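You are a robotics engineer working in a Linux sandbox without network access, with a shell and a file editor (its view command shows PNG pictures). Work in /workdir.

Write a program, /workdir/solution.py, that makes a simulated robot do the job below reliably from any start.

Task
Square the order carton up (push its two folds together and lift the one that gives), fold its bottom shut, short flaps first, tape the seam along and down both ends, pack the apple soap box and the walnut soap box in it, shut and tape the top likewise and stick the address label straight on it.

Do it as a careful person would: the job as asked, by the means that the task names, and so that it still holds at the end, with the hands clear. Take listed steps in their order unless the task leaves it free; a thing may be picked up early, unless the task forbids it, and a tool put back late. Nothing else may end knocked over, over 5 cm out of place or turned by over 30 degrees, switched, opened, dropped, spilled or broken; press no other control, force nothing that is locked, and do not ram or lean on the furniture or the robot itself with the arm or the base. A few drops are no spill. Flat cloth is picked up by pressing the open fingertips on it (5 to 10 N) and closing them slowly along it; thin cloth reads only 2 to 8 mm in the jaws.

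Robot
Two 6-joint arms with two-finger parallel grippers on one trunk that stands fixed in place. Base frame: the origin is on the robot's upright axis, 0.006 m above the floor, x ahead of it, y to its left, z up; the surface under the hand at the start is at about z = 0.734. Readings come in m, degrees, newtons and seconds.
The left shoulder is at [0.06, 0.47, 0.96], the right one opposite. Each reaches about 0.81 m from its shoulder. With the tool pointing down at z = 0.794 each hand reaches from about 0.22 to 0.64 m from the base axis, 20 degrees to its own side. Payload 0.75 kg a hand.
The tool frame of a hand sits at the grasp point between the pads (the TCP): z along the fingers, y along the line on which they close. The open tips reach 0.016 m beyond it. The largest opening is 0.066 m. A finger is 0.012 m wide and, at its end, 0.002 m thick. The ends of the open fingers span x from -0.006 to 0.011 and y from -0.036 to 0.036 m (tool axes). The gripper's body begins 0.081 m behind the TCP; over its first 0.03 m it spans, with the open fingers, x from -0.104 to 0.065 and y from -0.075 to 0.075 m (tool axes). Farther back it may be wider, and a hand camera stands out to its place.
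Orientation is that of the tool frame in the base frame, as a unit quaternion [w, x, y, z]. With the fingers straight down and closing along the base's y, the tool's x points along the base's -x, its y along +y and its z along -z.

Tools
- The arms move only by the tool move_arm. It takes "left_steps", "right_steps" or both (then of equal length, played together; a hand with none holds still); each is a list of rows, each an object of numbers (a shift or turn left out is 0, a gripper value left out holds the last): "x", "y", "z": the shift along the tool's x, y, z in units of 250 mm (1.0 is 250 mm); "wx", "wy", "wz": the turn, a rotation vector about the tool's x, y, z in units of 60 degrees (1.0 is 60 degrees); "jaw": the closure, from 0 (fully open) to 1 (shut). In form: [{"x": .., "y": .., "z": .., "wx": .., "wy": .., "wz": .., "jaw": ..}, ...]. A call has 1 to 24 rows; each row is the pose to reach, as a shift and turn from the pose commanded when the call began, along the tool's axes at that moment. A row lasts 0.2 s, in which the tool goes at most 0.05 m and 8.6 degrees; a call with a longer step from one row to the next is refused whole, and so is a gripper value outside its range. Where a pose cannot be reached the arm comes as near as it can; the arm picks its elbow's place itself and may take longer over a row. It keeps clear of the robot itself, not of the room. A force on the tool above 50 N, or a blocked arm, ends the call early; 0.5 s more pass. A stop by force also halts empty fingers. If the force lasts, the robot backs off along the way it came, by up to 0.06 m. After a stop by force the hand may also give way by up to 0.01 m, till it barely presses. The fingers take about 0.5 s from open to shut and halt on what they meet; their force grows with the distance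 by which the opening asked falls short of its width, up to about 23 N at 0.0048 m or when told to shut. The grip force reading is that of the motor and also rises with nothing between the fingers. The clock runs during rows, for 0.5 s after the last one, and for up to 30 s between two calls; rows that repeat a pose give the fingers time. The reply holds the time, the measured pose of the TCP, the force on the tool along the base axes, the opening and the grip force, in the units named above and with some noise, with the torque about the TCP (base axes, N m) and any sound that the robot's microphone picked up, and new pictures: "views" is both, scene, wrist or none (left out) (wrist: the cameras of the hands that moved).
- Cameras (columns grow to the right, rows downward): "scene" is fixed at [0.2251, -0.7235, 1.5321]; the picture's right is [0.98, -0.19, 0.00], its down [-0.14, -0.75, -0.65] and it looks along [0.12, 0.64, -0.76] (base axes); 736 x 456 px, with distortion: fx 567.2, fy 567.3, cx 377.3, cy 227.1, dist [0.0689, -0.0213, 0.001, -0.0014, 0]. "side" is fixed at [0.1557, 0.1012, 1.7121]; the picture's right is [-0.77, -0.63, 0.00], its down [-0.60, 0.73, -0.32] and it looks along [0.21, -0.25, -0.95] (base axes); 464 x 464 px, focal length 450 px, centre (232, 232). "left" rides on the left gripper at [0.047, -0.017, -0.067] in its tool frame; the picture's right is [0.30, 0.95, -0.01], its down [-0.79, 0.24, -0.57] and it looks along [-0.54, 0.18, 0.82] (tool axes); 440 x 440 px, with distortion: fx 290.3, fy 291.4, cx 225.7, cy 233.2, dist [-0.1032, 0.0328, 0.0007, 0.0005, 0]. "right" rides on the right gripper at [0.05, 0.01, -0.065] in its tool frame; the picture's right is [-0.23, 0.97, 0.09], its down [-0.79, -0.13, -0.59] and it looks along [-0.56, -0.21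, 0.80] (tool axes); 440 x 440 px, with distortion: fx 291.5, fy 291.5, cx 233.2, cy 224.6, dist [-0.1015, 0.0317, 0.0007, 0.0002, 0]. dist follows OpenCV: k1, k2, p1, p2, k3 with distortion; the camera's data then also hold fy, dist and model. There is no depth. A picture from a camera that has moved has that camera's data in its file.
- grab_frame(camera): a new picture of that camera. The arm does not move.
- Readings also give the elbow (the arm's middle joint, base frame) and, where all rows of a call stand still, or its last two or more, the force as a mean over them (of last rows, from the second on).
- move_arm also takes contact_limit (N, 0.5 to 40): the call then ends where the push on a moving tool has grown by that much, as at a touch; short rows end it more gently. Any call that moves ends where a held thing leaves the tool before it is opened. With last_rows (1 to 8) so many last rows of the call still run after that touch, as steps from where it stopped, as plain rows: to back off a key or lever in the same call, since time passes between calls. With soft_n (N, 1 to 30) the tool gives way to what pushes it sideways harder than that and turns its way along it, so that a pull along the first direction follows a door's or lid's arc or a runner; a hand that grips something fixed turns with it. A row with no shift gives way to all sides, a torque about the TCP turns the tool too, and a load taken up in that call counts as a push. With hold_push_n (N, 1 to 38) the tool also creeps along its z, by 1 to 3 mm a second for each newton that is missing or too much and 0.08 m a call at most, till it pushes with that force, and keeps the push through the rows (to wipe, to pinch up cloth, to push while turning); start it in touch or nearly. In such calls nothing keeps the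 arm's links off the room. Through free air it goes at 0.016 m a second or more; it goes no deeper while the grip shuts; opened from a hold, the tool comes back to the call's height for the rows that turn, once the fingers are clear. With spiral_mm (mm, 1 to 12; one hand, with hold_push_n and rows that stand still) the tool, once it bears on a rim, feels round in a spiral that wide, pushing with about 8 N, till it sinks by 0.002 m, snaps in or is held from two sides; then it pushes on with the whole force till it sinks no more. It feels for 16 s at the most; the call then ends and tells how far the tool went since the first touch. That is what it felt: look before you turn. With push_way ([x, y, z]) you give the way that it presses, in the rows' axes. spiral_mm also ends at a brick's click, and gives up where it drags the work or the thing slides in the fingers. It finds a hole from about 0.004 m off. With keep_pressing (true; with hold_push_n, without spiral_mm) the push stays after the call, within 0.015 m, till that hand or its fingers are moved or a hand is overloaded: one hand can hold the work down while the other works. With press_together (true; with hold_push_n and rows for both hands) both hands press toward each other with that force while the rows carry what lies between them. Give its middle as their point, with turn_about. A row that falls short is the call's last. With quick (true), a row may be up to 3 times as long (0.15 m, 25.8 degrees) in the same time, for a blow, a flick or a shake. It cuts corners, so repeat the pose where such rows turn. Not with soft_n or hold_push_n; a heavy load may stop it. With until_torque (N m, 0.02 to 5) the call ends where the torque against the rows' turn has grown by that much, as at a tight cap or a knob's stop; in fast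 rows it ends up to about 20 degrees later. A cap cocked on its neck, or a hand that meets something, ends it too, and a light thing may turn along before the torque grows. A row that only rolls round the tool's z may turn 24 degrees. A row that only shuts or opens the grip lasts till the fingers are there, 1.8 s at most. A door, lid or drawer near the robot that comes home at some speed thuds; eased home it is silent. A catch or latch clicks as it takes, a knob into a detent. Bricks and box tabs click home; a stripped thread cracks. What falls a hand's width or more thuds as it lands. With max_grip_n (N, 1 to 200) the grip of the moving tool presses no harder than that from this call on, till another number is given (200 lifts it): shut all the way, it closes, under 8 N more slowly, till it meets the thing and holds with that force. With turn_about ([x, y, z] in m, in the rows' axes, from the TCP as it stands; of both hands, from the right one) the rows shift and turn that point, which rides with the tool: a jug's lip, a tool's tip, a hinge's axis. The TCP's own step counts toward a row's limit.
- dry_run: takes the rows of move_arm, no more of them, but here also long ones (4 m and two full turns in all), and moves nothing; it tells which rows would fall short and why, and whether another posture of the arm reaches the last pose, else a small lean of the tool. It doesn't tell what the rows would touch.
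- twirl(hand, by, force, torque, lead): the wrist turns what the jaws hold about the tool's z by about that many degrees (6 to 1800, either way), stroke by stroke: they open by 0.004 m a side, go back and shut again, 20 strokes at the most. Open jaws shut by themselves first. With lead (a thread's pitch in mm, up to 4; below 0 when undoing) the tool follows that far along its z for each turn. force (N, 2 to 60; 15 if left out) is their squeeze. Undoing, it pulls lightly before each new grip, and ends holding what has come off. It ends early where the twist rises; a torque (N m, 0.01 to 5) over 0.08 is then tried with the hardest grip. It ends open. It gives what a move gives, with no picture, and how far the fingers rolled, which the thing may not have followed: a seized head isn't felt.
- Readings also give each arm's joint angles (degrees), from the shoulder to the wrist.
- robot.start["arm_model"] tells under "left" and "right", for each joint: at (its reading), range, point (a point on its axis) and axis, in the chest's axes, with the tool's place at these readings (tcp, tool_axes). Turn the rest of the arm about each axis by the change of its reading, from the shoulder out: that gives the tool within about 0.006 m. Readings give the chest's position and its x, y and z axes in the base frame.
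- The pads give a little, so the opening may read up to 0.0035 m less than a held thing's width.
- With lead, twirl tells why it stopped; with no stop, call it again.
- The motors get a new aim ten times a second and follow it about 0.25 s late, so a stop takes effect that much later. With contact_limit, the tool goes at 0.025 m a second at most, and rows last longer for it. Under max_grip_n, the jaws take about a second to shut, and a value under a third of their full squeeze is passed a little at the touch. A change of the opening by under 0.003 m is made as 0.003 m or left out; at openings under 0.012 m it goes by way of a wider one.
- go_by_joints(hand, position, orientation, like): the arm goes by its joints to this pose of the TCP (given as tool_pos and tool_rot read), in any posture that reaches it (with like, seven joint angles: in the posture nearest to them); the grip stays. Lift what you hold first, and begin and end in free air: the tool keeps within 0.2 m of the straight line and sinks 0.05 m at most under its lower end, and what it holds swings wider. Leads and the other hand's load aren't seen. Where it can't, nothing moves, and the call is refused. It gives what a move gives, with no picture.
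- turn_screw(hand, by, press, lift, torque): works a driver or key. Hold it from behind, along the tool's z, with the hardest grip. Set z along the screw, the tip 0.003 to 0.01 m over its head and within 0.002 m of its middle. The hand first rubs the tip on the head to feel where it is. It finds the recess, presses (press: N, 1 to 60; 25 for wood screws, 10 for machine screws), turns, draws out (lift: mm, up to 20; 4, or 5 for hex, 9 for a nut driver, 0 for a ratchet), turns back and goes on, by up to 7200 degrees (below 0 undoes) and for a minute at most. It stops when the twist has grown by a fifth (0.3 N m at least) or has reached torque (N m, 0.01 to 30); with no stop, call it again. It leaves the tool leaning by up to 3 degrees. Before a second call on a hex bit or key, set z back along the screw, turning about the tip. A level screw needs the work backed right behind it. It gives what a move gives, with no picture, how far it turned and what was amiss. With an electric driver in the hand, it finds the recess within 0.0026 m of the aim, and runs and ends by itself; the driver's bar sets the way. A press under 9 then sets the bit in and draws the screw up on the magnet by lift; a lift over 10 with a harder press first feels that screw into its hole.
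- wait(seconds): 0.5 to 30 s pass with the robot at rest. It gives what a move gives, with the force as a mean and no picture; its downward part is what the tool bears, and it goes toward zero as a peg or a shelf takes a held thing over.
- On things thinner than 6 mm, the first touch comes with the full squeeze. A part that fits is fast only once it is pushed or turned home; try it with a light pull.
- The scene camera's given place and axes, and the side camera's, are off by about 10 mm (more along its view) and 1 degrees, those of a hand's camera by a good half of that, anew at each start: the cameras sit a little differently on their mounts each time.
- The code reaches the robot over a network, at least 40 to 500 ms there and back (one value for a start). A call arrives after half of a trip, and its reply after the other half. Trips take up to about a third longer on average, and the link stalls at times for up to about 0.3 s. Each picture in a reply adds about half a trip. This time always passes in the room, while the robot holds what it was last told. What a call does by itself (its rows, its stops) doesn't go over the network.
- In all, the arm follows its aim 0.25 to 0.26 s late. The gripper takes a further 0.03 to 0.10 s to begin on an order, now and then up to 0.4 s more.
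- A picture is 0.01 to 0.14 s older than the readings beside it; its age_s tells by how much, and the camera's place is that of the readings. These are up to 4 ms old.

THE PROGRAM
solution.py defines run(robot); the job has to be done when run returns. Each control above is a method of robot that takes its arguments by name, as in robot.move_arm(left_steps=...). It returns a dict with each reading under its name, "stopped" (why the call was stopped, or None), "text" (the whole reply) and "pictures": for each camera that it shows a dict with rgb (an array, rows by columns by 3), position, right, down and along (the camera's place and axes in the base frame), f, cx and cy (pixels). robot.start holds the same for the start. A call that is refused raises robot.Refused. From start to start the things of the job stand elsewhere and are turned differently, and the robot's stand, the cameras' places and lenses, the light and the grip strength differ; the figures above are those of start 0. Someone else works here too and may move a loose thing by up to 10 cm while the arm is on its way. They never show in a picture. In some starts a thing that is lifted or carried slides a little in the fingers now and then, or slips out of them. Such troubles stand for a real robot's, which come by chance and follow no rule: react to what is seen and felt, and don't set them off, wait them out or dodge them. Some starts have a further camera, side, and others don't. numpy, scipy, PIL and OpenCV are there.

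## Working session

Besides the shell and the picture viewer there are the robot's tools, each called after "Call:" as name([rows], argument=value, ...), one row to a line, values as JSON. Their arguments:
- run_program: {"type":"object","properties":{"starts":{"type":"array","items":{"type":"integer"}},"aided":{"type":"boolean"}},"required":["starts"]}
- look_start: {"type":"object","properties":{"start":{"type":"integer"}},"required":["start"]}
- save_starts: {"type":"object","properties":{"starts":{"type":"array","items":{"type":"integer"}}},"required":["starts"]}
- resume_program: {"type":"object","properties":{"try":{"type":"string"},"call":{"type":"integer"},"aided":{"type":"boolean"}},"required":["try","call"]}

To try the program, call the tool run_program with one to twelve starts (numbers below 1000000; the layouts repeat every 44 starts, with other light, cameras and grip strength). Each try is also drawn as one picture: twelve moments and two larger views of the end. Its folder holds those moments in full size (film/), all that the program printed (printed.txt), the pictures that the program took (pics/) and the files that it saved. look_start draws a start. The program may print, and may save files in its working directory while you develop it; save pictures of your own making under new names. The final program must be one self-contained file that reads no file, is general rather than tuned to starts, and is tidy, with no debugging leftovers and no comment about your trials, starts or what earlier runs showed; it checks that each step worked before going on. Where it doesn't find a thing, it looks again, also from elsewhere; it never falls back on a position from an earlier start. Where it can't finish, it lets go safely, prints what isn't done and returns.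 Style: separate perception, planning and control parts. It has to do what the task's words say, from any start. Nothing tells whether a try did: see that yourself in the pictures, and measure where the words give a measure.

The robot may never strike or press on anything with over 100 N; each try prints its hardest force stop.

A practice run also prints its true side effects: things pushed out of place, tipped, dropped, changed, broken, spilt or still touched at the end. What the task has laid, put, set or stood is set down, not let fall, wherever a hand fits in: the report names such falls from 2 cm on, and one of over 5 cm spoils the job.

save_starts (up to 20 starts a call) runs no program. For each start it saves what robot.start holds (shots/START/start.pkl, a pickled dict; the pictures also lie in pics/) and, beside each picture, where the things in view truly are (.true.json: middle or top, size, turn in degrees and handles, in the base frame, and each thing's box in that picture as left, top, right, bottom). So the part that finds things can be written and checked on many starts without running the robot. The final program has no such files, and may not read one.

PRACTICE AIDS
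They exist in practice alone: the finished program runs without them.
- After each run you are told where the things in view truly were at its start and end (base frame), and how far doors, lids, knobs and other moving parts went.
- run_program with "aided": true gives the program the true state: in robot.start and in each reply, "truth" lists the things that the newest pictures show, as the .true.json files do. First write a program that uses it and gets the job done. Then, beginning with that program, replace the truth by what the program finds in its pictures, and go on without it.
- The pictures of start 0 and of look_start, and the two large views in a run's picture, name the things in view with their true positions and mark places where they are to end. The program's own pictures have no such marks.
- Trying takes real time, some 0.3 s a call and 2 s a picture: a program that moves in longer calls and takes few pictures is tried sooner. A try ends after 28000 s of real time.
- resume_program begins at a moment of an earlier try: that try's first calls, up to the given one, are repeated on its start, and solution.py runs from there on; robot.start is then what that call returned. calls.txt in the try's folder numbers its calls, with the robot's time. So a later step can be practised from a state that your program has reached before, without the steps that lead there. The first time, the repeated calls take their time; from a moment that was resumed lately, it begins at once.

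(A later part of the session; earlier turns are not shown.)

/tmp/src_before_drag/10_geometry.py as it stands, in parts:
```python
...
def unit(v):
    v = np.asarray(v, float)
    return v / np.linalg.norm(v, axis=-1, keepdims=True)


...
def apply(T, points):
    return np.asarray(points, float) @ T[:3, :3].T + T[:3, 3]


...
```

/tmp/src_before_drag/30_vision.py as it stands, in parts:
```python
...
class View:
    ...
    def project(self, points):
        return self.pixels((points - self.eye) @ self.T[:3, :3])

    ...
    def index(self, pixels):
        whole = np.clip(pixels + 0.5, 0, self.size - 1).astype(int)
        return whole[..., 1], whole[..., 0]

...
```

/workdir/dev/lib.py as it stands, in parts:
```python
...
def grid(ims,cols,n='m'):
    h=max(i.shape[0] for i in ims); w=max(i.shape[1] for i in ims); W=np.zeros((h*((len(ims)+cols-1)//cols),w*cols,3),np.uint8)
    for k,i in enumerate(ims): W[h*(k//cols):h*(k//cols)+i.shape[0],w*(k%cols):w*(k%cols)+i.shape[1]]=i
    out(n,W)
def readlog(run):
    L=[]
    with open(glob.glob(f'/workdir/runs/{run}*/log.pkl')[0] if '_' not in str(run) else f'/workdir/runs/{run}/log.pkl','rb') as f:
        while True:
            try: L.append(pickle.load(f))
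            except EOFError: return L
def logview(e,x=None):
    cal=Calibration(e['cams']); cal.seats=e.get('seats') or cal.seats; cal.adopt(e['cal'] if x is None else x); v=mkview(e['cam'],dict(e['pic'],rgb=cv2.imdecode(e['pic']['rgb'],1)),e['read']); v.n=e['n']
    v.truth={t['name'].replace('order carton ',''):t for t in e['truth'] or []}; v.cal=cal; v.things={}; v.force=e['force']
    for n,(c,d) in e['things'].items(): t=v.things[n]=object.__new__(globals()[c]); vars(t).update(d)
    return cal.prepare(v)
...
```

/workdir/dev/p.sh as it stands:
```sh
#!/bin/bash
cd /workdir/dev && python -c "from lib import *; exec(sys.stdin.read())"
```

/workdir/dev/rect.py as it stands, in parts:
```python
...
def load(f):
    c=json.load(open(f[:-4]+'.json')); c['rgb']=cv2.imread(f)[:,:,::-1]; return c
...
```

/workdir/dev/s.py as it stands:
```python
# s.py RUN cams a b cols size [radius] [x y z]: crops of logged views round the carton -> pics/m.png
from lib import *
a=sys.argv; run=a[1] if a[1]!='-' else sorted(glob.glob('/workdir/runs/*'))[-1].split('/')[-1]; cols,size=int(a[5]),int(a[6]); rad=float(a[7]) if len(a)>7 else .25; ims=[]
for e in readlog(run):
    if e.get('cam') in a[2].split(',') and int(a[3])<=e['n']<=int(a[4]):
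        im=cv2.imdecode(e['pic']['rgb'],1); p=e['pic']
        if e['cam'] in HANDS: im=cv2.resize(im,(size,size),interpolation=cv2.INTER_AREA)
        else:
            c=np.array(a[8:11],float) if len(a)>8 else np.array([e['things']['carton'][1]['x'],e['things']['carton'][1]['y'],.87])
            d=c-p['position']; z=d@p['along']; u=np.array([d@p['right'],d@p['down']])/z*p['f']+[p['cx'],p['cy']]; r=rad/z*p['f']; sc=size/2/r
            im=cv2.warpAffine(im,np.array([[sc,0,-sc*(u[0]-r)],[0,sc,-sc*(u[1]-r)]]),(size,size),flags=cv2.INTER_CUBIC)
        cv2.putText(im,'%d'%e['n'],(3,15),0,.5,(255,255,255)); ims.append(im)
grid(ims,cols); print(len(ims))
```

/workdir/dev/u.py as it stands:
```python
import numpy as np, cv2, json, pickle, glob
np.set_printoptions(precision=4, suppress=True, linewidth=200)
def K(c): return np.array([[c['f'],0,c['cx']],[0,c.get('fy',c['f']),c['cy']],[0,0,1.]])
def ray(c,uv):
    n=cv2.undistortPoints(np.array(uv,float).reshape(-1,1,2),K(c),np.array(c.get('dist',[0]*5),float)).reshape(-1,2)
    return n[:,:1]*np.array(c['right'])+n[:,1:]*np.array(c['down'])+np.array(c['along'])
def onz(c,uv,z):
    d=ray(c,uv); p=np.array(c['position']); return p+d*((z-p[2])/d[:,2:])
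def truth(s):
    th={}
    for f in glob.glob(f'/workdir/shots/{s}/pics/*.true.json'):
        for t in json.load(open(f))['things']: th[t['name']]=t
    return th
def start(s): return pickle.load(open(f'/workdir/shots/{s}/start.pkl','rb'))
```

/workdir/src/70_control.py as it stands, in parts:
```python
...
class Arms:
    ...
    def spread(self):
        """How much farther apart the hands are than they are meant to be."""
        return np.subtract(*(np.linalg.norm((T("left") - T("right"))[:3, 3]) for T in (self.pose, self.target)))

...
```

```bash
cd /workdir; sed -n '/def likeness/,/^    def [a-z]/p' src/30_vision.py; sed -n '/^def resemblance/,/^def with_flaps/p' src/*.py | head -120
```

```text
    def likeness(self, points, tint):
        """How well the colour at each point fits the tint, from 0 to 1, and whether it is in sight.

        A tint gives ranges for log(green / red), log(blue / green) and log(green).
        """
        if tint not in self._tints:
            red, green, blue = np.log(cv2.GaussianBlur(self.rgb.astype(np.float32), (0, 0), 1) + 15).transpose(2, 0, 1)
            beyond = [np.maximum(low - value, value - high) for value, (low, high) in zip((green - red, blue - green, green), tint)]
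            self._tints[tint] = np.clip(0.8 - np.max(beyond, 0) / 0.12, 0, 1).astype(np.float16)
        at = self.index(self.project(points))
        return self._tints[tint][at] * self.clear[at], self.clear[at]

    def sample(self, image, at):
def resemblance(thing, views):
    """How much of the thing shows its tint in the views, from 0 to 1."""
    alike, clear = np.sum([view.likeness(thing.patches(), thing.tint) for view in views], (0, 2))
    return alike / max(clear, 1)


def scan(variants, views, half, step, keep=4):
    """Slide each variant of a thing over the table, half (x, y) to either side; gives the best distinct finds."""
    everywhere = np.stack(np.meshgrid(spread(half[0], step), spread(half[1], step), [0.0]), -1).reshape(-1, 1, 3)
    finds = []
    for thing in variants:
        outline, solids, patches = thing.outline(), thing.solids(), thing.patches()
        colour = 0
        for view in views:
            alike, clear = view.likeness(patches[::len(patches) // 40 + 1] + everywhere, thing.tint)
            colour = colour + (alike - CHANCE * clear).mean(1)
        likely = np.argsort(-colour)[:400]
        shifts, score = everywhere[likely], 0.6 * colour[likely]
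        for view in views:
            shown = outline[view.sees(outline, solids)]
            shown = shown[::len(shown.points) // 130 + 1]
            points = (shown.points + shifts).astype(np.float32)
            at = view.project(points)
            normals = (view.project(points + 1e-3 * shown.along) - at)[..., ::-1] * [-1, 1]
            support, clear = view.support(at, normals, 1.5 + step * view.focal[0] / np.linalg.norm(view.eye - thing.place))
            score += (support - CHANCE * clear).sum(1) / max(len(shown.points), 1)
        for _ in range(keep):
            shift = shifts[score.argmax(), 0]
            finds.append((score.max(), thing.moved(shift)))
            score[np.linalg.norm(shifts[:, 0] - shift, axis=1) < 1.5 * step] = -9
    best = []
    for _, thing in sorted(finds, key=lambda find: -find[0]):
        if len(best) < keep and all(apart(thing, other) > 1.3 * step for other in best):
            best.append(thing)
    return best


def apart(thing, other):
    """How far two states of a thing are from each other, at the most."""
    return np.linalg.norm(thing.solids().corners() - other.solids().corners(), axis=-1).max()


def refine(thing, views, reaches=(5, 3, 2, 1.3, 1), **doubts):
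    """Fit the thing's place, and further values that are named with their doubt, to the views."""
    doubts = {"x": 0.01, "y": 0.01, "yaw": 5, **doubts}
    cameras = [view.T for view in views]

    def moved(x):
        return thing.changed(**{name: getattr(thing, name) + doubt * step for (name, doubt), step in zip(doubts.items(), x)})

    return moved(settle(lambda x: (moved(x).outline(), moved(x).solids(), cameras), np.zeros(len(doubts)), views, reaches))


def locate(variants, views, half, step, keep=4, **doubts):
    """The best fit, starting from what a scan finds and from the middle variant."""
    return max((refine(thing, views, **doubts) for thing in [variants[len(variants) // 2], *scan(variants, views, half, step, keep)]),
               key=lambda thing: evidence(thing, views) * (0.2 + resemblance(thing, views)))


def turned(thing, half, step):
    return [thing.changed(yaw=thing.yaw + by) for by in spread(half, step)]


def follow(thing, views, wide, flaps_known=False):
    """Find a thing again close to where it is expected (0), in a wide area round that (1), or lying any way in a wider one (2)."""
    half, step, turns = ((0.02, 0.005, (6, 3)), (0.14, 0.009, (42, 6)), (0.3, 0.009, (90 if isinstance(thing, Carton) else 176, 8)))[wide]
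    if isinstance(thing, Soap) and wide:
        turns = 84, 12
    if not isinstance(thing, Carton) or thing.corner < 5 and wide < 2:
        return locate(turned(thing, *turns), views, (half, half), step, 3)
    corners = [thing.corner] if thing.taped or thing.below else np.arange(2, 125, 11.0) if wide else np.maximum(thing.corner + spread(12, 6), 2)
    variants = [variant.changed(corner=corner) for variant in turned(thing, *turns) for corner in corners]
    found = locate(variants, views, (half, half), step, 3, corner=5, **{f"flap{k}": 4 for k in range(4) if not thing.taped})
    if flaps_known or thing.taped or isinstance(thing, LyingCarton) or convincing(found, views) and not wide:
        return found
    return follow(with_flaps_found(found, LONG + SHORT, views), views, 0, True)


def with_flaps_found(carton, flaps, views):
```

```bash
cd /workdir && for r in 086_start73 086_start1 086_start62 086_start74 086_start80; do echo == $r; grep -E "roller|TROUBLE|held|true middle" runs/$r/dbg.txt | cut -c1-110; done | head -120; sed -n '/^def with_flaps/,/^def table_edge/p' src/50_perception.py | head -50; sed -n '/^def agreement/,/^def resemblance/p' src/*.py
```

```text
== 086_start73
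314 662s held -0.04 0.032 42.548 -0.022 [array([ 0.62, 99.  ]), array([0., 0.]), array([0., 1.])] 0.909
314 662s   true middle [-5. -1. -3.]
332 698s   roller 1 [-80.  15.  -3.] behind -0.012 pull 1.2
333 702s   roller 2 [-14.  18.   0.] behind -0.006 pull 1.2
345 730s   roller 3 [130. -10.   3.] behind -0.006 pull 1.2
346 734s   roller 4 [124. -50.   5.] behind 0.002 pull 1.2
585 1210s held -0.034 0.028 42.651 -0.016 [array([ 0.71, 85.  ]), array([0., 0.]), array([0., 0.])] 0.817
585 1210s   true middle [ 2.  4. -7.]
602 1244s   roller 1 [-84.  19.  -3.] behind -0.008 pull 1.2
603 1248s   roller 2 [-20.  20.   0.] behind -0.0 pull 1.2
614 1273s   roller 3 [134.  -7.   4.] behind -0.005 pull 1.2
615 1277s   roller 4 [128. -44.   7.] behind 0.001 pull 1.2
== 086_start1
210 435s ! stopped in row 7 (left hand): the held thing left the tool; the commanded pose is now the measured 
288 565s held -0.038 0.027 56.04 -0.017 [array([ 0.68, 71.  ]), array([ 0.59, 64.  ]), array([0., 0.])] 0.0223
288 565s   true middle [ 4.  4. -0.]
304 597s   roller 1 [-86.  19.  -5.] behind -0.006 pull 1.2
305 601s   roller 2 [-20.  20.  -1.] behind -0.0 pull 1.2
316 625s   roller 3 [133.  -3.  -1.] behind -0.001 pull 1.2
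317 629s   roller 4 [126. -49.  -0.] behind 0.003 pull 1.2
591 1142s held -0.035 0.026 55.491 -0.017 [array([ 0.59, 84.  ]), array([ 0.62, 55.  ]), array([0., 0.])] 0.62
591 1142s   true middle [ 5.  6. -1.]
607 1173s   roller 1 [-85.  19.  -4.] behind -0.007 pull 1.2
608 1177s   roller 2 [-20.  22.  -2.] behind -0.0 pull 1.2
620 1204s   roller 3 [125.   5.   0.] behind 0.009 pull 1.2
621 1206s   roller 3 [128.   3.   2.] behind 0.006 pull 2.146
622 1208s   roller 3 [140. -11.   3.] behind -0.011 pull 2.795
623 1212s   roller 4 [129. -50.   8.] behind -0.005 pull 2.795
== 086_start62
325 605s held -0.038 0.026 50.092 -0.016 [array([ 0.6, 90. ]), array([ 0.6, 19. ]), array([0., 0.])] 0.0909
325 605s   true middle [ 1.  7. -0.]
341 632s   roller 1 [-108.   13.    1.] behind 0.016 pull 1.2
342 634s   roller 1 [-109.   13.    2.] behind 0.017 pull 2.783
343 636s   roller 1 [-106.   14.    2.] behind 0.014 pull 4.451
344 637s   roller 1 [-45.  25.  -8.] behind -0.046 pull 5.84
345 641s   roller 2 [25. 22. -3.] behind -0.045 pull 5.84
345 641s TROUBLE Trouble("the tape doesn't run off in one piece") ['shut', 'tape', 'roll']
397 723s held -0.039 0.026 42.784 -0.017 [array([ 0.63, 81.  ]), array([ 0.72, 26.  ]), array([0., 0.])] 0.24
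397 723s   true middle [2. 6. 2.]
414 752s   roller 1 [-107.   15.    1.] behind 0.015 pull 1.2
415 753s   roller 1 [-67.  21.  -6.] behind -0.025 pull 2.738
416 758s   roller 2 [-2. 22. -3.] behind -0.018 pull 2.738
427 779s   roller 3 [141. -17.   4.] behind -0.017 pull 2.738
428 783s   roller 4 [128. -56.   4.] behind -0.004 pull 2.738
682 1242s held -0.034 0.027 43.529 -0.016 [array([ 0.66, 85.  ]), array([ 0.7, 19. ]), array([0., 0.])] 0.8
682 1242s   true middle [ 3.  8. -1.]
698 1269s   roller 1 [-107.   16.   -3.] behind 0.015 pull 1.2
699 1270s   roller 1 [-71.  20.  -4.] behind -0.02 pull 2.705
700 1274s   roller 2 [-5. 21. -3.] behind -0.015 pull 2.705
711 1296s   roller 3 [140. -15.   4.] behind -0.015 pull 2.705
712 1300s   roller 4 [131. -50.   9.] behind -0.005 pull 2.705
== 086_start74
341 588s held -0.036 0.029 44.332 -0.015 [array([ 0.69, 87.  ]), array([ 0.59, 68.  ]), array([0., 0.])] 1.0
341 588s   true middle [5. 2. 1.]
357 616s   roller 1 [-111.   14.    3.] behind 0.019 pull 1.2
358 617s   roller 1 [-113.   14.    5.] behind 0.021 pull 3.109
359 619s   roller 1 [-35.  25.  -7.] behind -0.056 pull 5.109
360 623s   roller 2 [25. 23. -4.] behind -0.045 pull 5.109
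360 623s TROUBLE Trouble("the tape doesn't run off in one piece") ['shut', 'tape', 'roll']
404 694s held -0.038 0.029 44.844 -0.016 [array([ 0.73, 89.  ]), array([ 0.63, 70.  ]), array([0., 0.])] 1.0
404 694s   true middle [3. 1. 1.]
422 723s   roller 1 [-80.  18.  -4.] behind -0.012 pull 1.2
423 727s   roller 2 [-15.  21.   1.] behind -0.005 pull 1.2
431 746s   roller 3 [136. -10.   2.] behind -0.009 pull 1.2
432 750s   roller 4 [130. -50.   6.] behind 0.002 pull 1.2
507 890s ! stopped in row 5 (left hand): the held thing left the tool; the commanded pose is now the measured 
507 893s TROUBLE Trouble('stopped in row 5 (left hand): the held thing left the tool; the commanded pose is no
688 1177s held -0.04 0.028 47.162 -0.014 [array([ 0.72, 77.  ]), array([ 0.59, 62.  ]), array([0., 0.])] 1.0
688 1177s   true middle [5. 3. 1.]
703 1202s   roller 1 [-84.  19.  -4.] behind -0.007 pull 1.2
704 1206s   roller 2 [-21.  21.  -1.] behind 0.001 pull 1.2
716 1231s   roller 3 [136.  -6.   5.] behind -0.006 pull 1.2
717 1235s   roller 4 [128. -42.   4.] behind 0.003 pull 1.2
== 086_start80
261 452s held -0.032 0.032 42.599 -0.015 [array([ 0.67, 91.  ]), array([0.62, 7.  ]), array([0., 2.])] 0.5713
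261 452s   true middle [1. 7. 4.]
277 478s   roller 1 [-103.   15.    1.] behind 0.011 pull 1.2
278 480s   roller 1 [-77.  20.  -3.] behind -0.015 pull 2.285
279 484s   roller 2 [-10.  22.  -1.] behind -0.01 pull 2.285
290 504s   roller 3 [142. -11.   2.] behind -0.013 pull 2.285
291 508s   roller 4 [140. -55.   5.] behind -0.003 pull 2.285
542 913s held -0.034 0.032 42.455 -0.015 [array([  0.65, 102.  ]), array([ 0.34, 18.  ]), array([0.39, 2.  ])]
542 913s   true middle [0. 8. 4.]
559 939s   roller 1 [-82.  17.  -2.] behind -0.009 pull 1.2
560 943s   roller 2 [-19.  20.   1.] behind -0.001 pull 1.2
571 964s   roller 3 [134.   1.  -0.] behind 0.002 pull 1.2
572 967s   roller 4 [137.  -2.  -2.] behind 0.043 pull 1.2
573 968s   roller 4 [138.  -3.  -3.] behind 0.042 pull 3.2
574 969s   roller 4 [142. -10.  -0.] behind 0.035 pull 5.2
575 970s   roller 4 [142. -10.  -0.] behind 0.035 pull 7.2
576 971s   roller 4 [143. -12.  -1.] behind 0.033 pull 9.2
576 971s TROUBLE Trouble("the tape gun's roller doesn't get on") ['shut', 'tape', 'roll']
617 1040s held -0.036 0.03 43.023 -0.016 [array([ 0.65, 89.  ]), array([ 0.42, 18.  ]), array([0., 0.])] 0.571
617 1040s   true middle [-1.  6.  3.]
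632 1063s   roller 1 [-82.  16.  -3.] behind -0.01 pull 1.2
633 1068s   roller 2 [-16.  18.  -0.] behind -0.004 pull 1.2
642 1086s   roller 3 [136.  -1.   1.] behind -0.002 pull 1.2
643 1090s   roller 4 [138.  -4.  -2.] behind 0.041 pull 1.2
644 1091s   roller 4 [138.  -5.  -2.] behind 0.04 pull 3.2
645 1092s   roller 4 [142. -10.  -2.] behind 0.035 pull 5.2
646 1093s   roller 4 [142. -10.  -2.] behind 0.035 pull 7.2
647 1094s   roller 4 [144. -15.  -1.] behind 0.03 pull 9.2
647 1094s TROUBLE Trouble("the tape gun's roller doesn't get on") ['shut', 'tape', 'roll']
def with_flaps_found(carton, flaps, views):
    """The carton with these flaps at the angles that the views show, whatever was expected."""
    for k in flaps:
        carton = max((carton.folded([k], angle) for angle in np.arange(-10.0, 125, 2.5)),
                     key=lambda other: evidence(other, views) - 0.1 * abs(other.flaps - carton.flaps).sum())
    return carton


def convincing(thing, views, tinted=0.3):
    share, count = agreement(thing, views)
    return share > 0.47 and count > 35 and resemblance(thing, views) >= tinted


def table_edge(things, views):
def agreement(thing, views, reach=2.0, part=slice(None)):
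    """How well the views bear the thing's outline out (0 to 1), and how many of its points are in sight."""
    outline, solids, support, count = thing.outline()[part], thing.solids(), 0.0, 0
    for view in views:
        borne, clear = view.support(*view.normals(outline[view.sees(outline, solids)]), reach)
        support, count = support + borne.sum(), count + clear.sum()
    return support / max(count, 1), count


def evidence(thing, views, reach=2.0, part=slice(None)):
    share, count = agreement(thing, views, reach, part)
    return (share - 0.2) * count


def resemblance(thing, views):
```

```bash
cd /workdir && grep -H "packed" runs/08*_start*/dbg.txt runs/07*_start*/dbg.txt runs/06*_start*/dbg.txt | cut -c1-100; sed -n 1,200p dev/lib.py | grep -n "^def " ; cat dev/s.sh | head -30; ls runs/086_start74/pics | tail -3
```

```text
runs/082_start10/dbg.txt:443 763s   packed apple 18.75
runs/082_start10/dbg.txt:472 803s   packed walnut 17.67
runs/082_start11/dbg.txt:500 842s   packed apple 52.6
runs/082_start11/dbg.txt:527 881s   packed walnut 11.44
runs/082_start2/dbg.txt:403 718s   packed apple 33.7
runs/082_start2/dbg.txt:433 759s   packed walnut 15.766
runs/082_start4/dbg.txt:472 828s   packed apple 14.984
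runs/082_start4/dbg.txt:499 865s   packed walnut 15.79
runs/082_start7/dbg.txt:536 927s   packed apple 24.39
runs/082_start7/dbg.txt:568 972s   packed walnut 16.12
runs/086_start1/dbg.txt:410 830s   packed apple 116.4
runs/086_start1/dbg.txt:441 880s   packed walnut 12.805
runs/086_start62/dbg.txt:534 991s   packed apple 75.25
runs/086_start62/dbg.txt:566 1036s   packed walnut 15.68
runs/086_start73/dbg.txt:437 932s   packed apple 27.53
runs/086_start73/dbg.txt:467 984s   packed walnut 20.34
runs/086_start74/dbg.txt:519 907s   packed walnut 0.0
runs/086_start74/dbg.txt:527 915s   packed apple 108.9
runs/086_start74/dbg.txt:565 971s   packed walnut 15.69
runs/086_start80/dbg.txt:387 675s   packed apple 36.47
runs/086_start80/dbg.txt:418 715s   packed walnut 24.86
runs/070_start21/dbg.txt:412 851s   packed apple 43.8
runs/070_start21/dbg.txt:447 914s   packed walnut 14.25
runs/071_start27/dbg.txt:547 967s   packed apple 57.4
runs/071_start27/dbg.txt:574 1004s   packed walnut 14.164
7:def out(n,im): cv2.imwrite('/workdir/pics/'+n+'.png',im[:,:,::-1])
8:def mkview(cam,pic,rd): return View(cam,pic,{h:np.radians(np.delete(rd[h+'_joint angles'],2)) for h in HANDS},{h:rd[h+'_finger_gap'] for h in HANDS})
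9:def dots(v,*sets,sc=2):
15:def grid(ims,cols,n='m'):
19:def readlog(run):
25:def logview(e,x=None):
30:def logviews(run,a=0,b=9999): return [logview(e) for e in readlog(run) if 'cam' in e and a<=e['n']<=b]
31:def over(v,*things,size=400,pad=25):
40:def D(*a): print(*a)
41:def loadck(p): return pickle.load(open(glob.glob('/workdir/runs/'+p.replace('/','*/ck_')+'.pkl')[0],'rb'))[2]
42:def state(s,k=None):
45:def truegun(t,guess):
#!/bin/bash
cd /workdir/dev && python s.py "$@"
826_side.png
827_right.json
827_right.png
```

```bash
cd /workdir && sed -n 15,44p dev/lib.py; dev/p.sh <<'EOF'
import re,pickle
cases=[]
for r in sorted(glob.glob('/workdir/runs/08[26]_start*')+glob.glob('/workdir/runs/07[01]_start2[17]')):
    try: txt=open(r+'/dbg.txt').read()
    except: continue
    ms=re.findall(r'(\d+) \d+s   packed (\w+) ([\d.]+)',txt)
    if not ms: continue
    run=r.split('/')[-1]
    try: log=readlog(run)
    except Exception as e: print(run,e); continue
    for n,name,v in ms:
        es=[e for e in log if e.get('cam')=='left' and e['n']<=int(n)]
        cases.append((run,int(n),name,es[-1]))
print(len(cases), cases[0][3].keys())
pickle.dump(cases,open('/tmp/packed_cases.pkl','wb'))
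ims=[]
for run,n,name,e in cases:
    im=cv2.resize(logview(e).rgb,(220,220)).copy(); cv2.putText(im,run[4:]+name[0],(2,12),0,0.45,(255,0,0),1); ims.append(im)
grid(ims,7)
EOF
```

```text
def grid(ims,cols,n='m'):
    h=max(i.shape[0] for i in ims); w=max(i.shape[1] for i in ims); W=np.zeros((h*((len(ims)+cols-1)//cols),w*cols,3),np.uint8)
    for k,i in enumerate(ims): W[h*(k//cols):h*(k//cols)+i.shape[0],w*(k%cols):w*(k%cols)+i.shape[1]]=i
    out(n,W)
def readlog(run):
    L=[]
    with open(glob.glob(f'/workdir/runs/{run}*/log.pkl')[0] if '_' not in str(run) else f'/workdir/runs/{run}/log.pkl','rb') as f:
        while True:
            try: L.append(pickle.load(f))
            except EOFError: return L
def logview(e,x=None):
    cal=Calibration(e['cams']); cal.seats=e.get('seats') or cal.seats; cal.adopt(e['cal'] if x is None else x); v=mkview(e['cam'],dict(e['pic'],rgb=cv2.imdecode(e['pic']['rgb'],1)),e['read']); v.n=e['n']
    v.truth={t['name'].replace('order carton ',''):t for t in e['truth'] or []}; v.cal=cal; v.things={}; v.force=e['force']
    for n,(c,d) in e['things'].items(): t=v.things[n]=object.__new__(globals()[c]); vars(t).update(d)
    return cal.prepare(v)
def logviews(run,a=0,b=9999): return [logview(e) for e in readlog(run) if 'cam' in e and a<=e['n']<=b]
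def over(v,*things,size=400,pad=25):
    im=v.rgb.copy(); im[~v.clear,2]=im[~v.clear,2]//2+70; P=np.vstack([t.outline().points[v.sees(t.outline(),t.solids())] for t in things]); u=v.project(P)
    lo,hi=np.clip(u.min(0)-pad,0,v.size-60).astype(int),np.clip(u.max(0)+pad,60,v.size).astype(int); sc=size/(hi-lo).max()
    im=cv2.warpAffine(im,np.array([[sc,0,-sc*lo[0]],[0,sc,-sc*lo[1]]]),(size,size),flags=cv2.INTER_CUBIC)
    for p in (u-lo)*sc:
        if abs(p).max()<3000: cv2.circle(im,tuple((p*8).astype(int)),7,(0,255,0),-1,cv2.LINE_AA,3)
    return im
import types; sys.modules['sol']=sys.modules[__name__]
exec(open('/workdir/dev/why.py').read())
def D(*a): print(*a)
def loadck(p): return pickle.load(open(glob.glob('/workdir/runs/'+p.replace('/','*/ck_')+'.pkl')[0],'rb'))[2]
def state(s,k=None):
    import mock,__main__; __main__.MJob=mock.MJob
    return pickle.load(open(f'/tmp/mock_{s}_{k}.pkl' if k else f'/tmp/fail_{s}.pkl','rb'))
25 dict_keys(['n', 'cam', 'pic', 'truth', 'read', 'force', 'things', 'cal', 'seats', 'cams'])
```

View /workdir/pics/m.png

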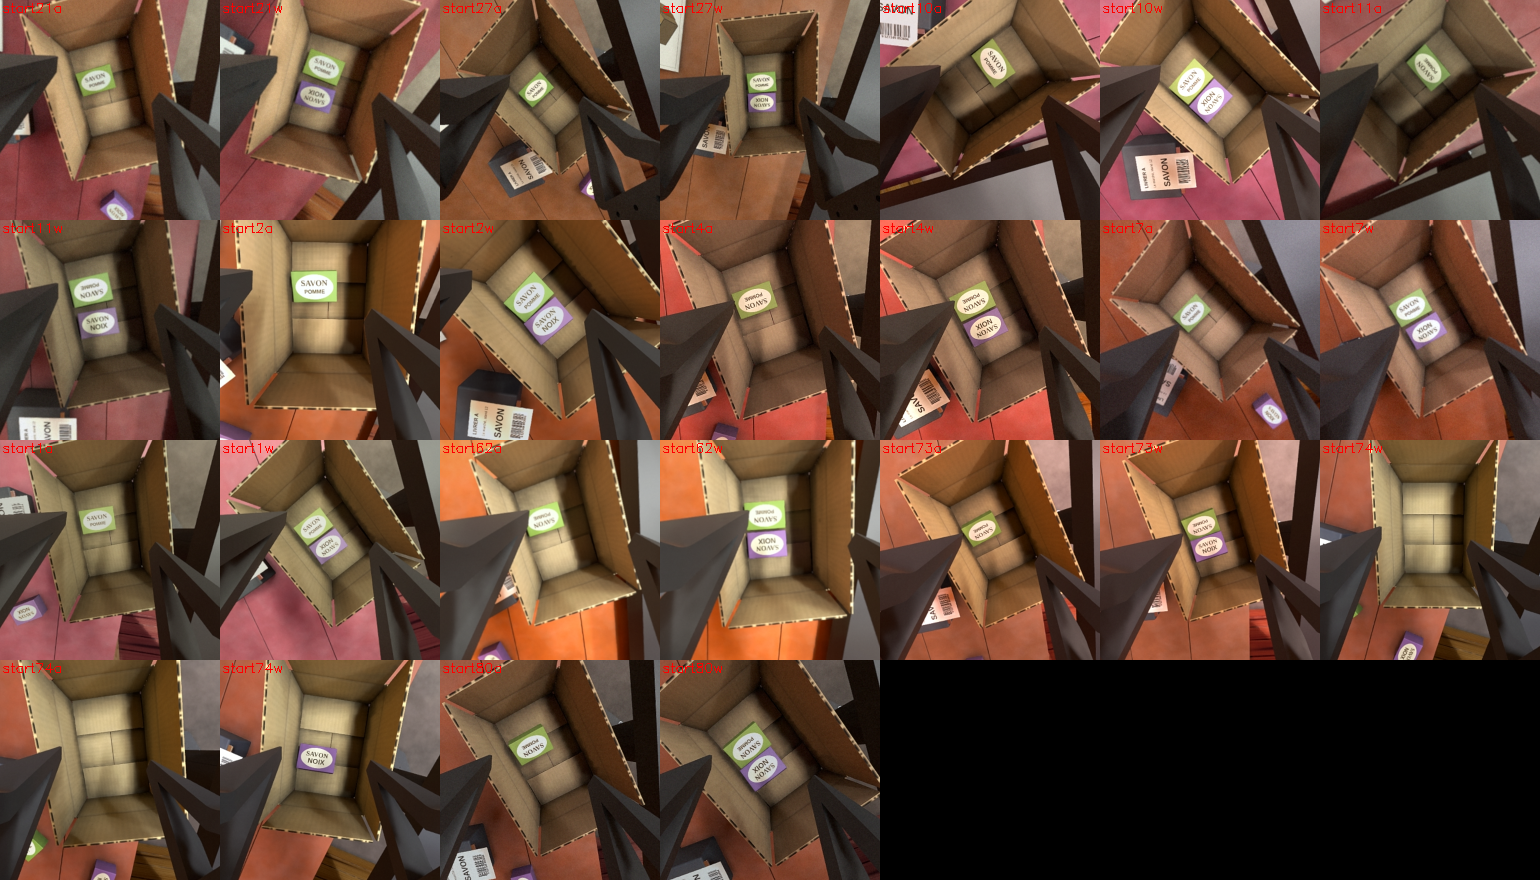

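```bash
cd /workdir && sed -n '/^class View/,/def likeness/p' src/30_vision.py; dev/p.sh <<'EOF'
import pickle
for run,n,name,e in pickle.load(open('/tmp/packed_cases.pkl','rb')):
    v=logview(e); c=v.things['carton']
    floor=apply(c.T,list(product(spread(0.105,0.003),spread(0.072,0.003),[0.038])))
    at=v.index(v.project(floor))
    g=(np.log(v.rgb[at]+15.0)@[-0.5,1,-0.5])[v.clear[at]]; g=g-np.median(g)
    print(run,name,len(g),[int((g>t).sum()) for t in (0.08,0.11,0.14,0.17)],[int((g<-t).sum()) for t in (0.12,0.16,0.2,0.24)])
EOF
```

```text
class View:
    """An undistorted picture with its camera. T is where the camera truly is, as far as known."""

    def __init__(self, name, picture, joints, gaps):
        self.name, self.picture, self.joints, self.gaps = name, picture, joints, gaps
        self.focal = np.array([picture["f"], picture.get("fy", picture["f"])], float)
        self.centre = np.array([picture["cx"], picture["cy"]], float)
        R = Rotation.from_matrix(np.column_stack([picture["right"], picture["down"], picture["along"]])).as_matrix()
        self.given = self.T = pose(picture["position"], R)
        rgb = np.ascontiguousarray(picture["rgb"], np.uint8)
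        self.size = np.array(rgb.shape[1::-1])
        K = np.array([[self.focal[0], 0, self.centre[0]], [0, self.focal[1], self.centre[1]], [0, 0, 1]])
        source = cv2.initUndistortRectifyMap(K, np.asarray(picture.get("dist", np.zeros(5)), float), None, K,
                                             rgb.shape[1::-1], cv2.CV_32FC2)[0]
        self.rgb = cv2.remap(rgb, source, None, cv2.INTER_CUBIC, borderMode=cv2.BORDER_REPLICATE)
        self.inside = ndimage.binary_erosion(((source >= 0) & (source <= self.size - 1)).all(2), iterations=3)
        self.clear = self.inside
        self.tone = np.log(cv2.GaussianBlur(self.rgb.astype(np.float32), (0, 0), 0.7) + 30)
        self.slopes = [cv2.Scharr(self.tone, -1, dx, 1 - dx, scale=1 / 32) for dx in (1, 0)]
        self._distances, self._tints = None, {}

    @property
    def eye(self):
        return self.T[:3, 3]

    def pixels(self, seen):
        return self.centre + self.focal * seen[..., :2] / np.maximum(seen[..., 2:], 1e-4)

    def project(self, points):
        return self.pixels((points - self.eye) @ self.T[:3, :3])

    def on_level(self, pixels, z):
        """Where the rays through these pixels meet the level plane at height z."""
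        flat = (np.asarray(pixels, float) - self.centre) / self.focal
        rays = flat @ self.T[:3, :2].T + self.T[:3, 2]
        return self.eye + rays * (z - self.eye[2]) / np.minimum(rays[..., 2:], -1e-3)

    def index(self, pixels):
        whole = np.clip(pixels + 0.5, 0, self.size - 1).astype(int)
        return whole[..., 1], whole[..., 0]

    def cover(self, hulls):
        """Leave out the parts of the picture that these convex bodies (given by their corners) fill."""
        covered = np.zeros(self.inside.shape, np.uint8)
        for corners in (hulls - self.eye) @ self.T[:3, :3]:
            front, behind = corners[corners[:, 2] > 0.01], corners[corners[:, 2] <= 0.01]
            cuts = [a + (b - a) * (a[2] - 0.01) / (a[2] - b[2]) for a in front for b in behind]
            if len(front):
                cv2.fillConvexPoly(covered, cv2.convexHull(self.pixels(np.vstack([front, *cuts])).astype(np.int32)), 1)
        self.clear = self.inside & (covered == 0)

    def sees(self, outline, solids):
        sight = unit(self.eye - outline.points)
        facing = ((outline.faces * sight[:, None]).sum(2) > 0.08).any(1)
        return facing & ~hidden(outline.points, self.eye, solids) & (abs((sight * outline.along).sum(1)) < 0.95)

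    def normals(self, outline):
        """Where an outline's points are in the picture, and the directions across it."""
        at = self.project(outline.points)
        return at, unit(self.project(outline.points + 1e-4 * outline.along) - at + 1e-12) @ [[0, 1], [-1, 0]]

    @property
    def distances(self):
        """For faint and for strong edges of each direction: how far each pixel is from one."""
        if self._distances is None:
            dx, dy = self.slopes
            angle = 0.5 * np.arctan2(2 * cv2.blur((dx * dy).sum(2), (3, 3)), cv2.blur((dx * dx - dy * dy).sum(2), (3, 3)))
            grain = np.median(np.hypot(dx, dy).max(2))
            self._distances = np.empty((2, DIRECTIONS) + angle.shape, np.float16)
            for k, least in enumerate((max(0.018, 2.5 * grain), max(0.05, 5 * grain))):
                edges = cv2.Canny((dx * 4000).astype(np.int16), (dy * 4000).astype(np.int16),
                                  float(3000 * least), float(5000 * least), L2gradient=True) > 0
                for d in range(DIRECTIONS):
                    alike = edges & (abs(np.sin(angle - d * np.pi / DIRECTIONS)) < 0.27)
                    self._distances[k, d] = np.minimum(cv2.distanceTransform((~alike).astype(np.uint8), cv2.DIST_L2, 3), 99)
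        return self._distances

    def support(self, at, normals, reach):
        """How well an edge within reach (pixels) bears out each point, from 0 to 1, and whether it is in sight."""
        rows, columns = self.index(at)
        direction = np.round(np.arctan2(normals[..., 1], normals[..., 0]) * DIRECTIONS / np.pi).astype(int) % DIRECTIONS
        off = self.distances[:, direction, rows, columns].astype(np.float32) / reach
        clear = self.clear[rows, columns]
        return np.maximum(1 - off * off, 0).mean(0) * clear, clear

    def likeness(self, points, tint):
070_start21 apple 3471 [314, 272, 250, 231] [115, 62, 30, 16]
070_start21 walnut 3479 [319, 281, 259, 240] [446, 341, 253, 198]
071_start27 apple 3167 [332, 284, 257, 242] [80, 42, 21, 8]
071_start27 walnut 3471 [313, 283, 266, 254] [403, 313, 243, 206]
082_start10 apple 3353 [291, 239, 225, 219] [43, 24, 12, 3]
082_start10 walnut 3342 [315, 252, 224, 210] [287, 261, 239, 206]
082_start11 apple 3383 [291, 271, 248, 234] [94, 40, 12, 5]
082_start11 walnut 3479 [286, 265, 244, 225] [350, 245, 149, 24]
082_start2 apple 3399 [454, 359, 285, 239] [28, 15, 8, 6]
082_start2 walnut 3200 [314, 269, 238, 225] [304, 250, 236, 216]
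082_start4 apple 3410 [239, 228, 220, 212] [68, 26, 5, 1]
082_start4 walnut 3345 [238, 220, 212, 204] [376, 270, 206, 145]
082_start7 apple 3460 [297, 254, 235, 218] [96, 39, 14, 5]
082_start7 walnut 3454 [295, 253, 235, 216] [425, 306, 206, 94]
086_start1 apple 3479 [236, 215, 199, 129] [40, 22, 10, 1]
086_start1 walnut 3293 [252, 236, 212, 144] [273, 233, 192, 134]
086_start62 apple 3333 [280, 200, 184, 174] [16, 9, 6, 1]
086_start62 walnut 3369 [331, 230, 204, 187] [282, 241, 225, 210]
086_start73 apple 3434 [648, 517, 392, 313] [41, 18, 11, 3]
086_start73 walnut 3457 [533, 430, 343, 271] [325, 281, 256, 239]
086_start74 walnut 3475 [309, 202, 79, 11] [22, 13, 6, 1]
086_start74 apple 3388 [258, 156, 49, 9] [11, 8, 2, 2]
086_start74 walnut 3479 [199, 110, 50, 13] [303, 267, 252, 238]
086_start80 apple 3431 [321, 302, 288, 273] [88, 40, 8, 2]
086_start80 walnut 3436 [287, 272, 262, 249] [407, 312, 247, 199]
```

```bash
cd /workdir && dev/p.sh <<'EOF'
import pickle
for run,n,name,e in pickle.load(open('/tmp/packed_cases.pkl','rb')):
    v=logview(e); c=v.things['carton']
    floor=apply(c.T,list(product(spread(0.105,0.003),spread(0.072,0.003),[0.038])))
    at=v.index(v.project(floor))
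    t=v.tone[at][v.clear[at]]
    card=np.median(t,0)
    g=t@unit(np.cross([1,1,1],card))
    h=(t-card)@unit(np.array([-0.62,0.77,-0.15]))
    print(run,name,[int((g>t).sum()) for t in (0.06,0.09,0.12,0.15)],[int((g<-t).sum()) for t in (0.06,0.09,0.12,0.15)],'|',[int((h>t).sum()) for t in (0.09,0.12,0.15)],[int((h<-t).sum()) for t in (0.09,0.12,0.15)])
EOF
```

```text
070_start21 apple [299, 259, 237, 207] [652, 360, 99, 13] | [281, 244, 208] [657, 359, 111]
070_start21 walnut [311, 271, 254, 224] [721, 456, 283, 164] | [328, 252, 223] [715, 403, 152]
071_start27 apple [308, 269, 240, 221] [478, 147, 9, 2] | [270, 242, 219] [362, 105, 2]
071_start27 walnut [317, 287, 268, 241] [567, 294, 213, 161] | [301, 266, 234] [423, 113, 3]
082_start10 apple [247, 231, 223, 199] [43, 7, 0, 0] | [238, 220, 167] [3, 0, 0]
082_start10 walnut [239, 229, 215, 190] [310, 254, 218, 187] | [243, 224, 149] [205, 37, 0]
082_start11 apple [304, 271, 233, 195] [387, 44, 1, 0] | [276, 237, 188] [132, 1, 0]
082_start11 walnut [288, 255, 220, 189] [622, 290, 63, 0] | [253, 222, 187] [220, 11, 0]
082_start2 apple [271, 254, 238, 220] [239, 27, 1, 0] | [272, 244, 223] [306, 7, 0]
082_start2 walnut [281, 251, 229, 210] [570, 324, 208, 185] | [280, 240, 220] [580, 102, 0]
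082_start4 apple [242, 225, 211, 192] [64, 3, 0, 0] | [234, 203, 174] [9, 0, 0]
082_start4 walnut [244, 222, 210, 190] [371, 249, 209, 170] | [417, 211, 175] [137, 1, 0]
082_start7 apple [272, 236, 216, 188] [90, 10, 0, 0] | [465, 273, 220] [364, 102, 10]
082_start7 walnut [278, 240, 217, 192] [415, 281, 228, 174] | [665, 281, 226] [454, 187, 39]
086_start1 apple [241, 208, 126, 1] [322, 21, 0, 0] | [214, 120, 0] [38, 0, 0]
086_start1 walnut [259, 223, 149, 24] [527, 190, 35, 0] | [225, 144, 2] [126, 0, 0]
086_start62 apple [224, 194, 174, 158] [231, 18, 1, 0] | [195, 176, 156] [90, 1, 0]
086_start62 walnut [253, 230, 201, 180] [495, 246, 210, 199] | [231, 203, 182] [396, 148, 52]
086_start73 apple [299, 280, 252, 229] [146, 44, 1, 0] | [286, 253, 220] [194, 7, 0]
086_start73 walnut [277, 254, 232, 203] [450, 326, 257, 237] | [265, 227, 189] [467, 210, 133]
086_start74 walnut [0, 0, 0, 0] [85, 9, 0, 0] | [0, 0, 0] [9, 0, 0]
086_start74 apple [0, 0, 0, 0] [86, 4, 0, 0] | [0, 0, 0] [10, 0, 0]
086_start74 walnut [32, 0, 0, 0] [257, 241, 225, 201] | [0, 0, 0] [202, 168, 60]
086_start80 apple [312, 288, 261, 234] [344, 112, 12, 0] | [299, 262, 224] [206, 72, 1]
086_start80 walnut [289, 266, 245, 224] [551, 351, 232, 184] | [281, 251, 214] [341, 79, 2]
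```

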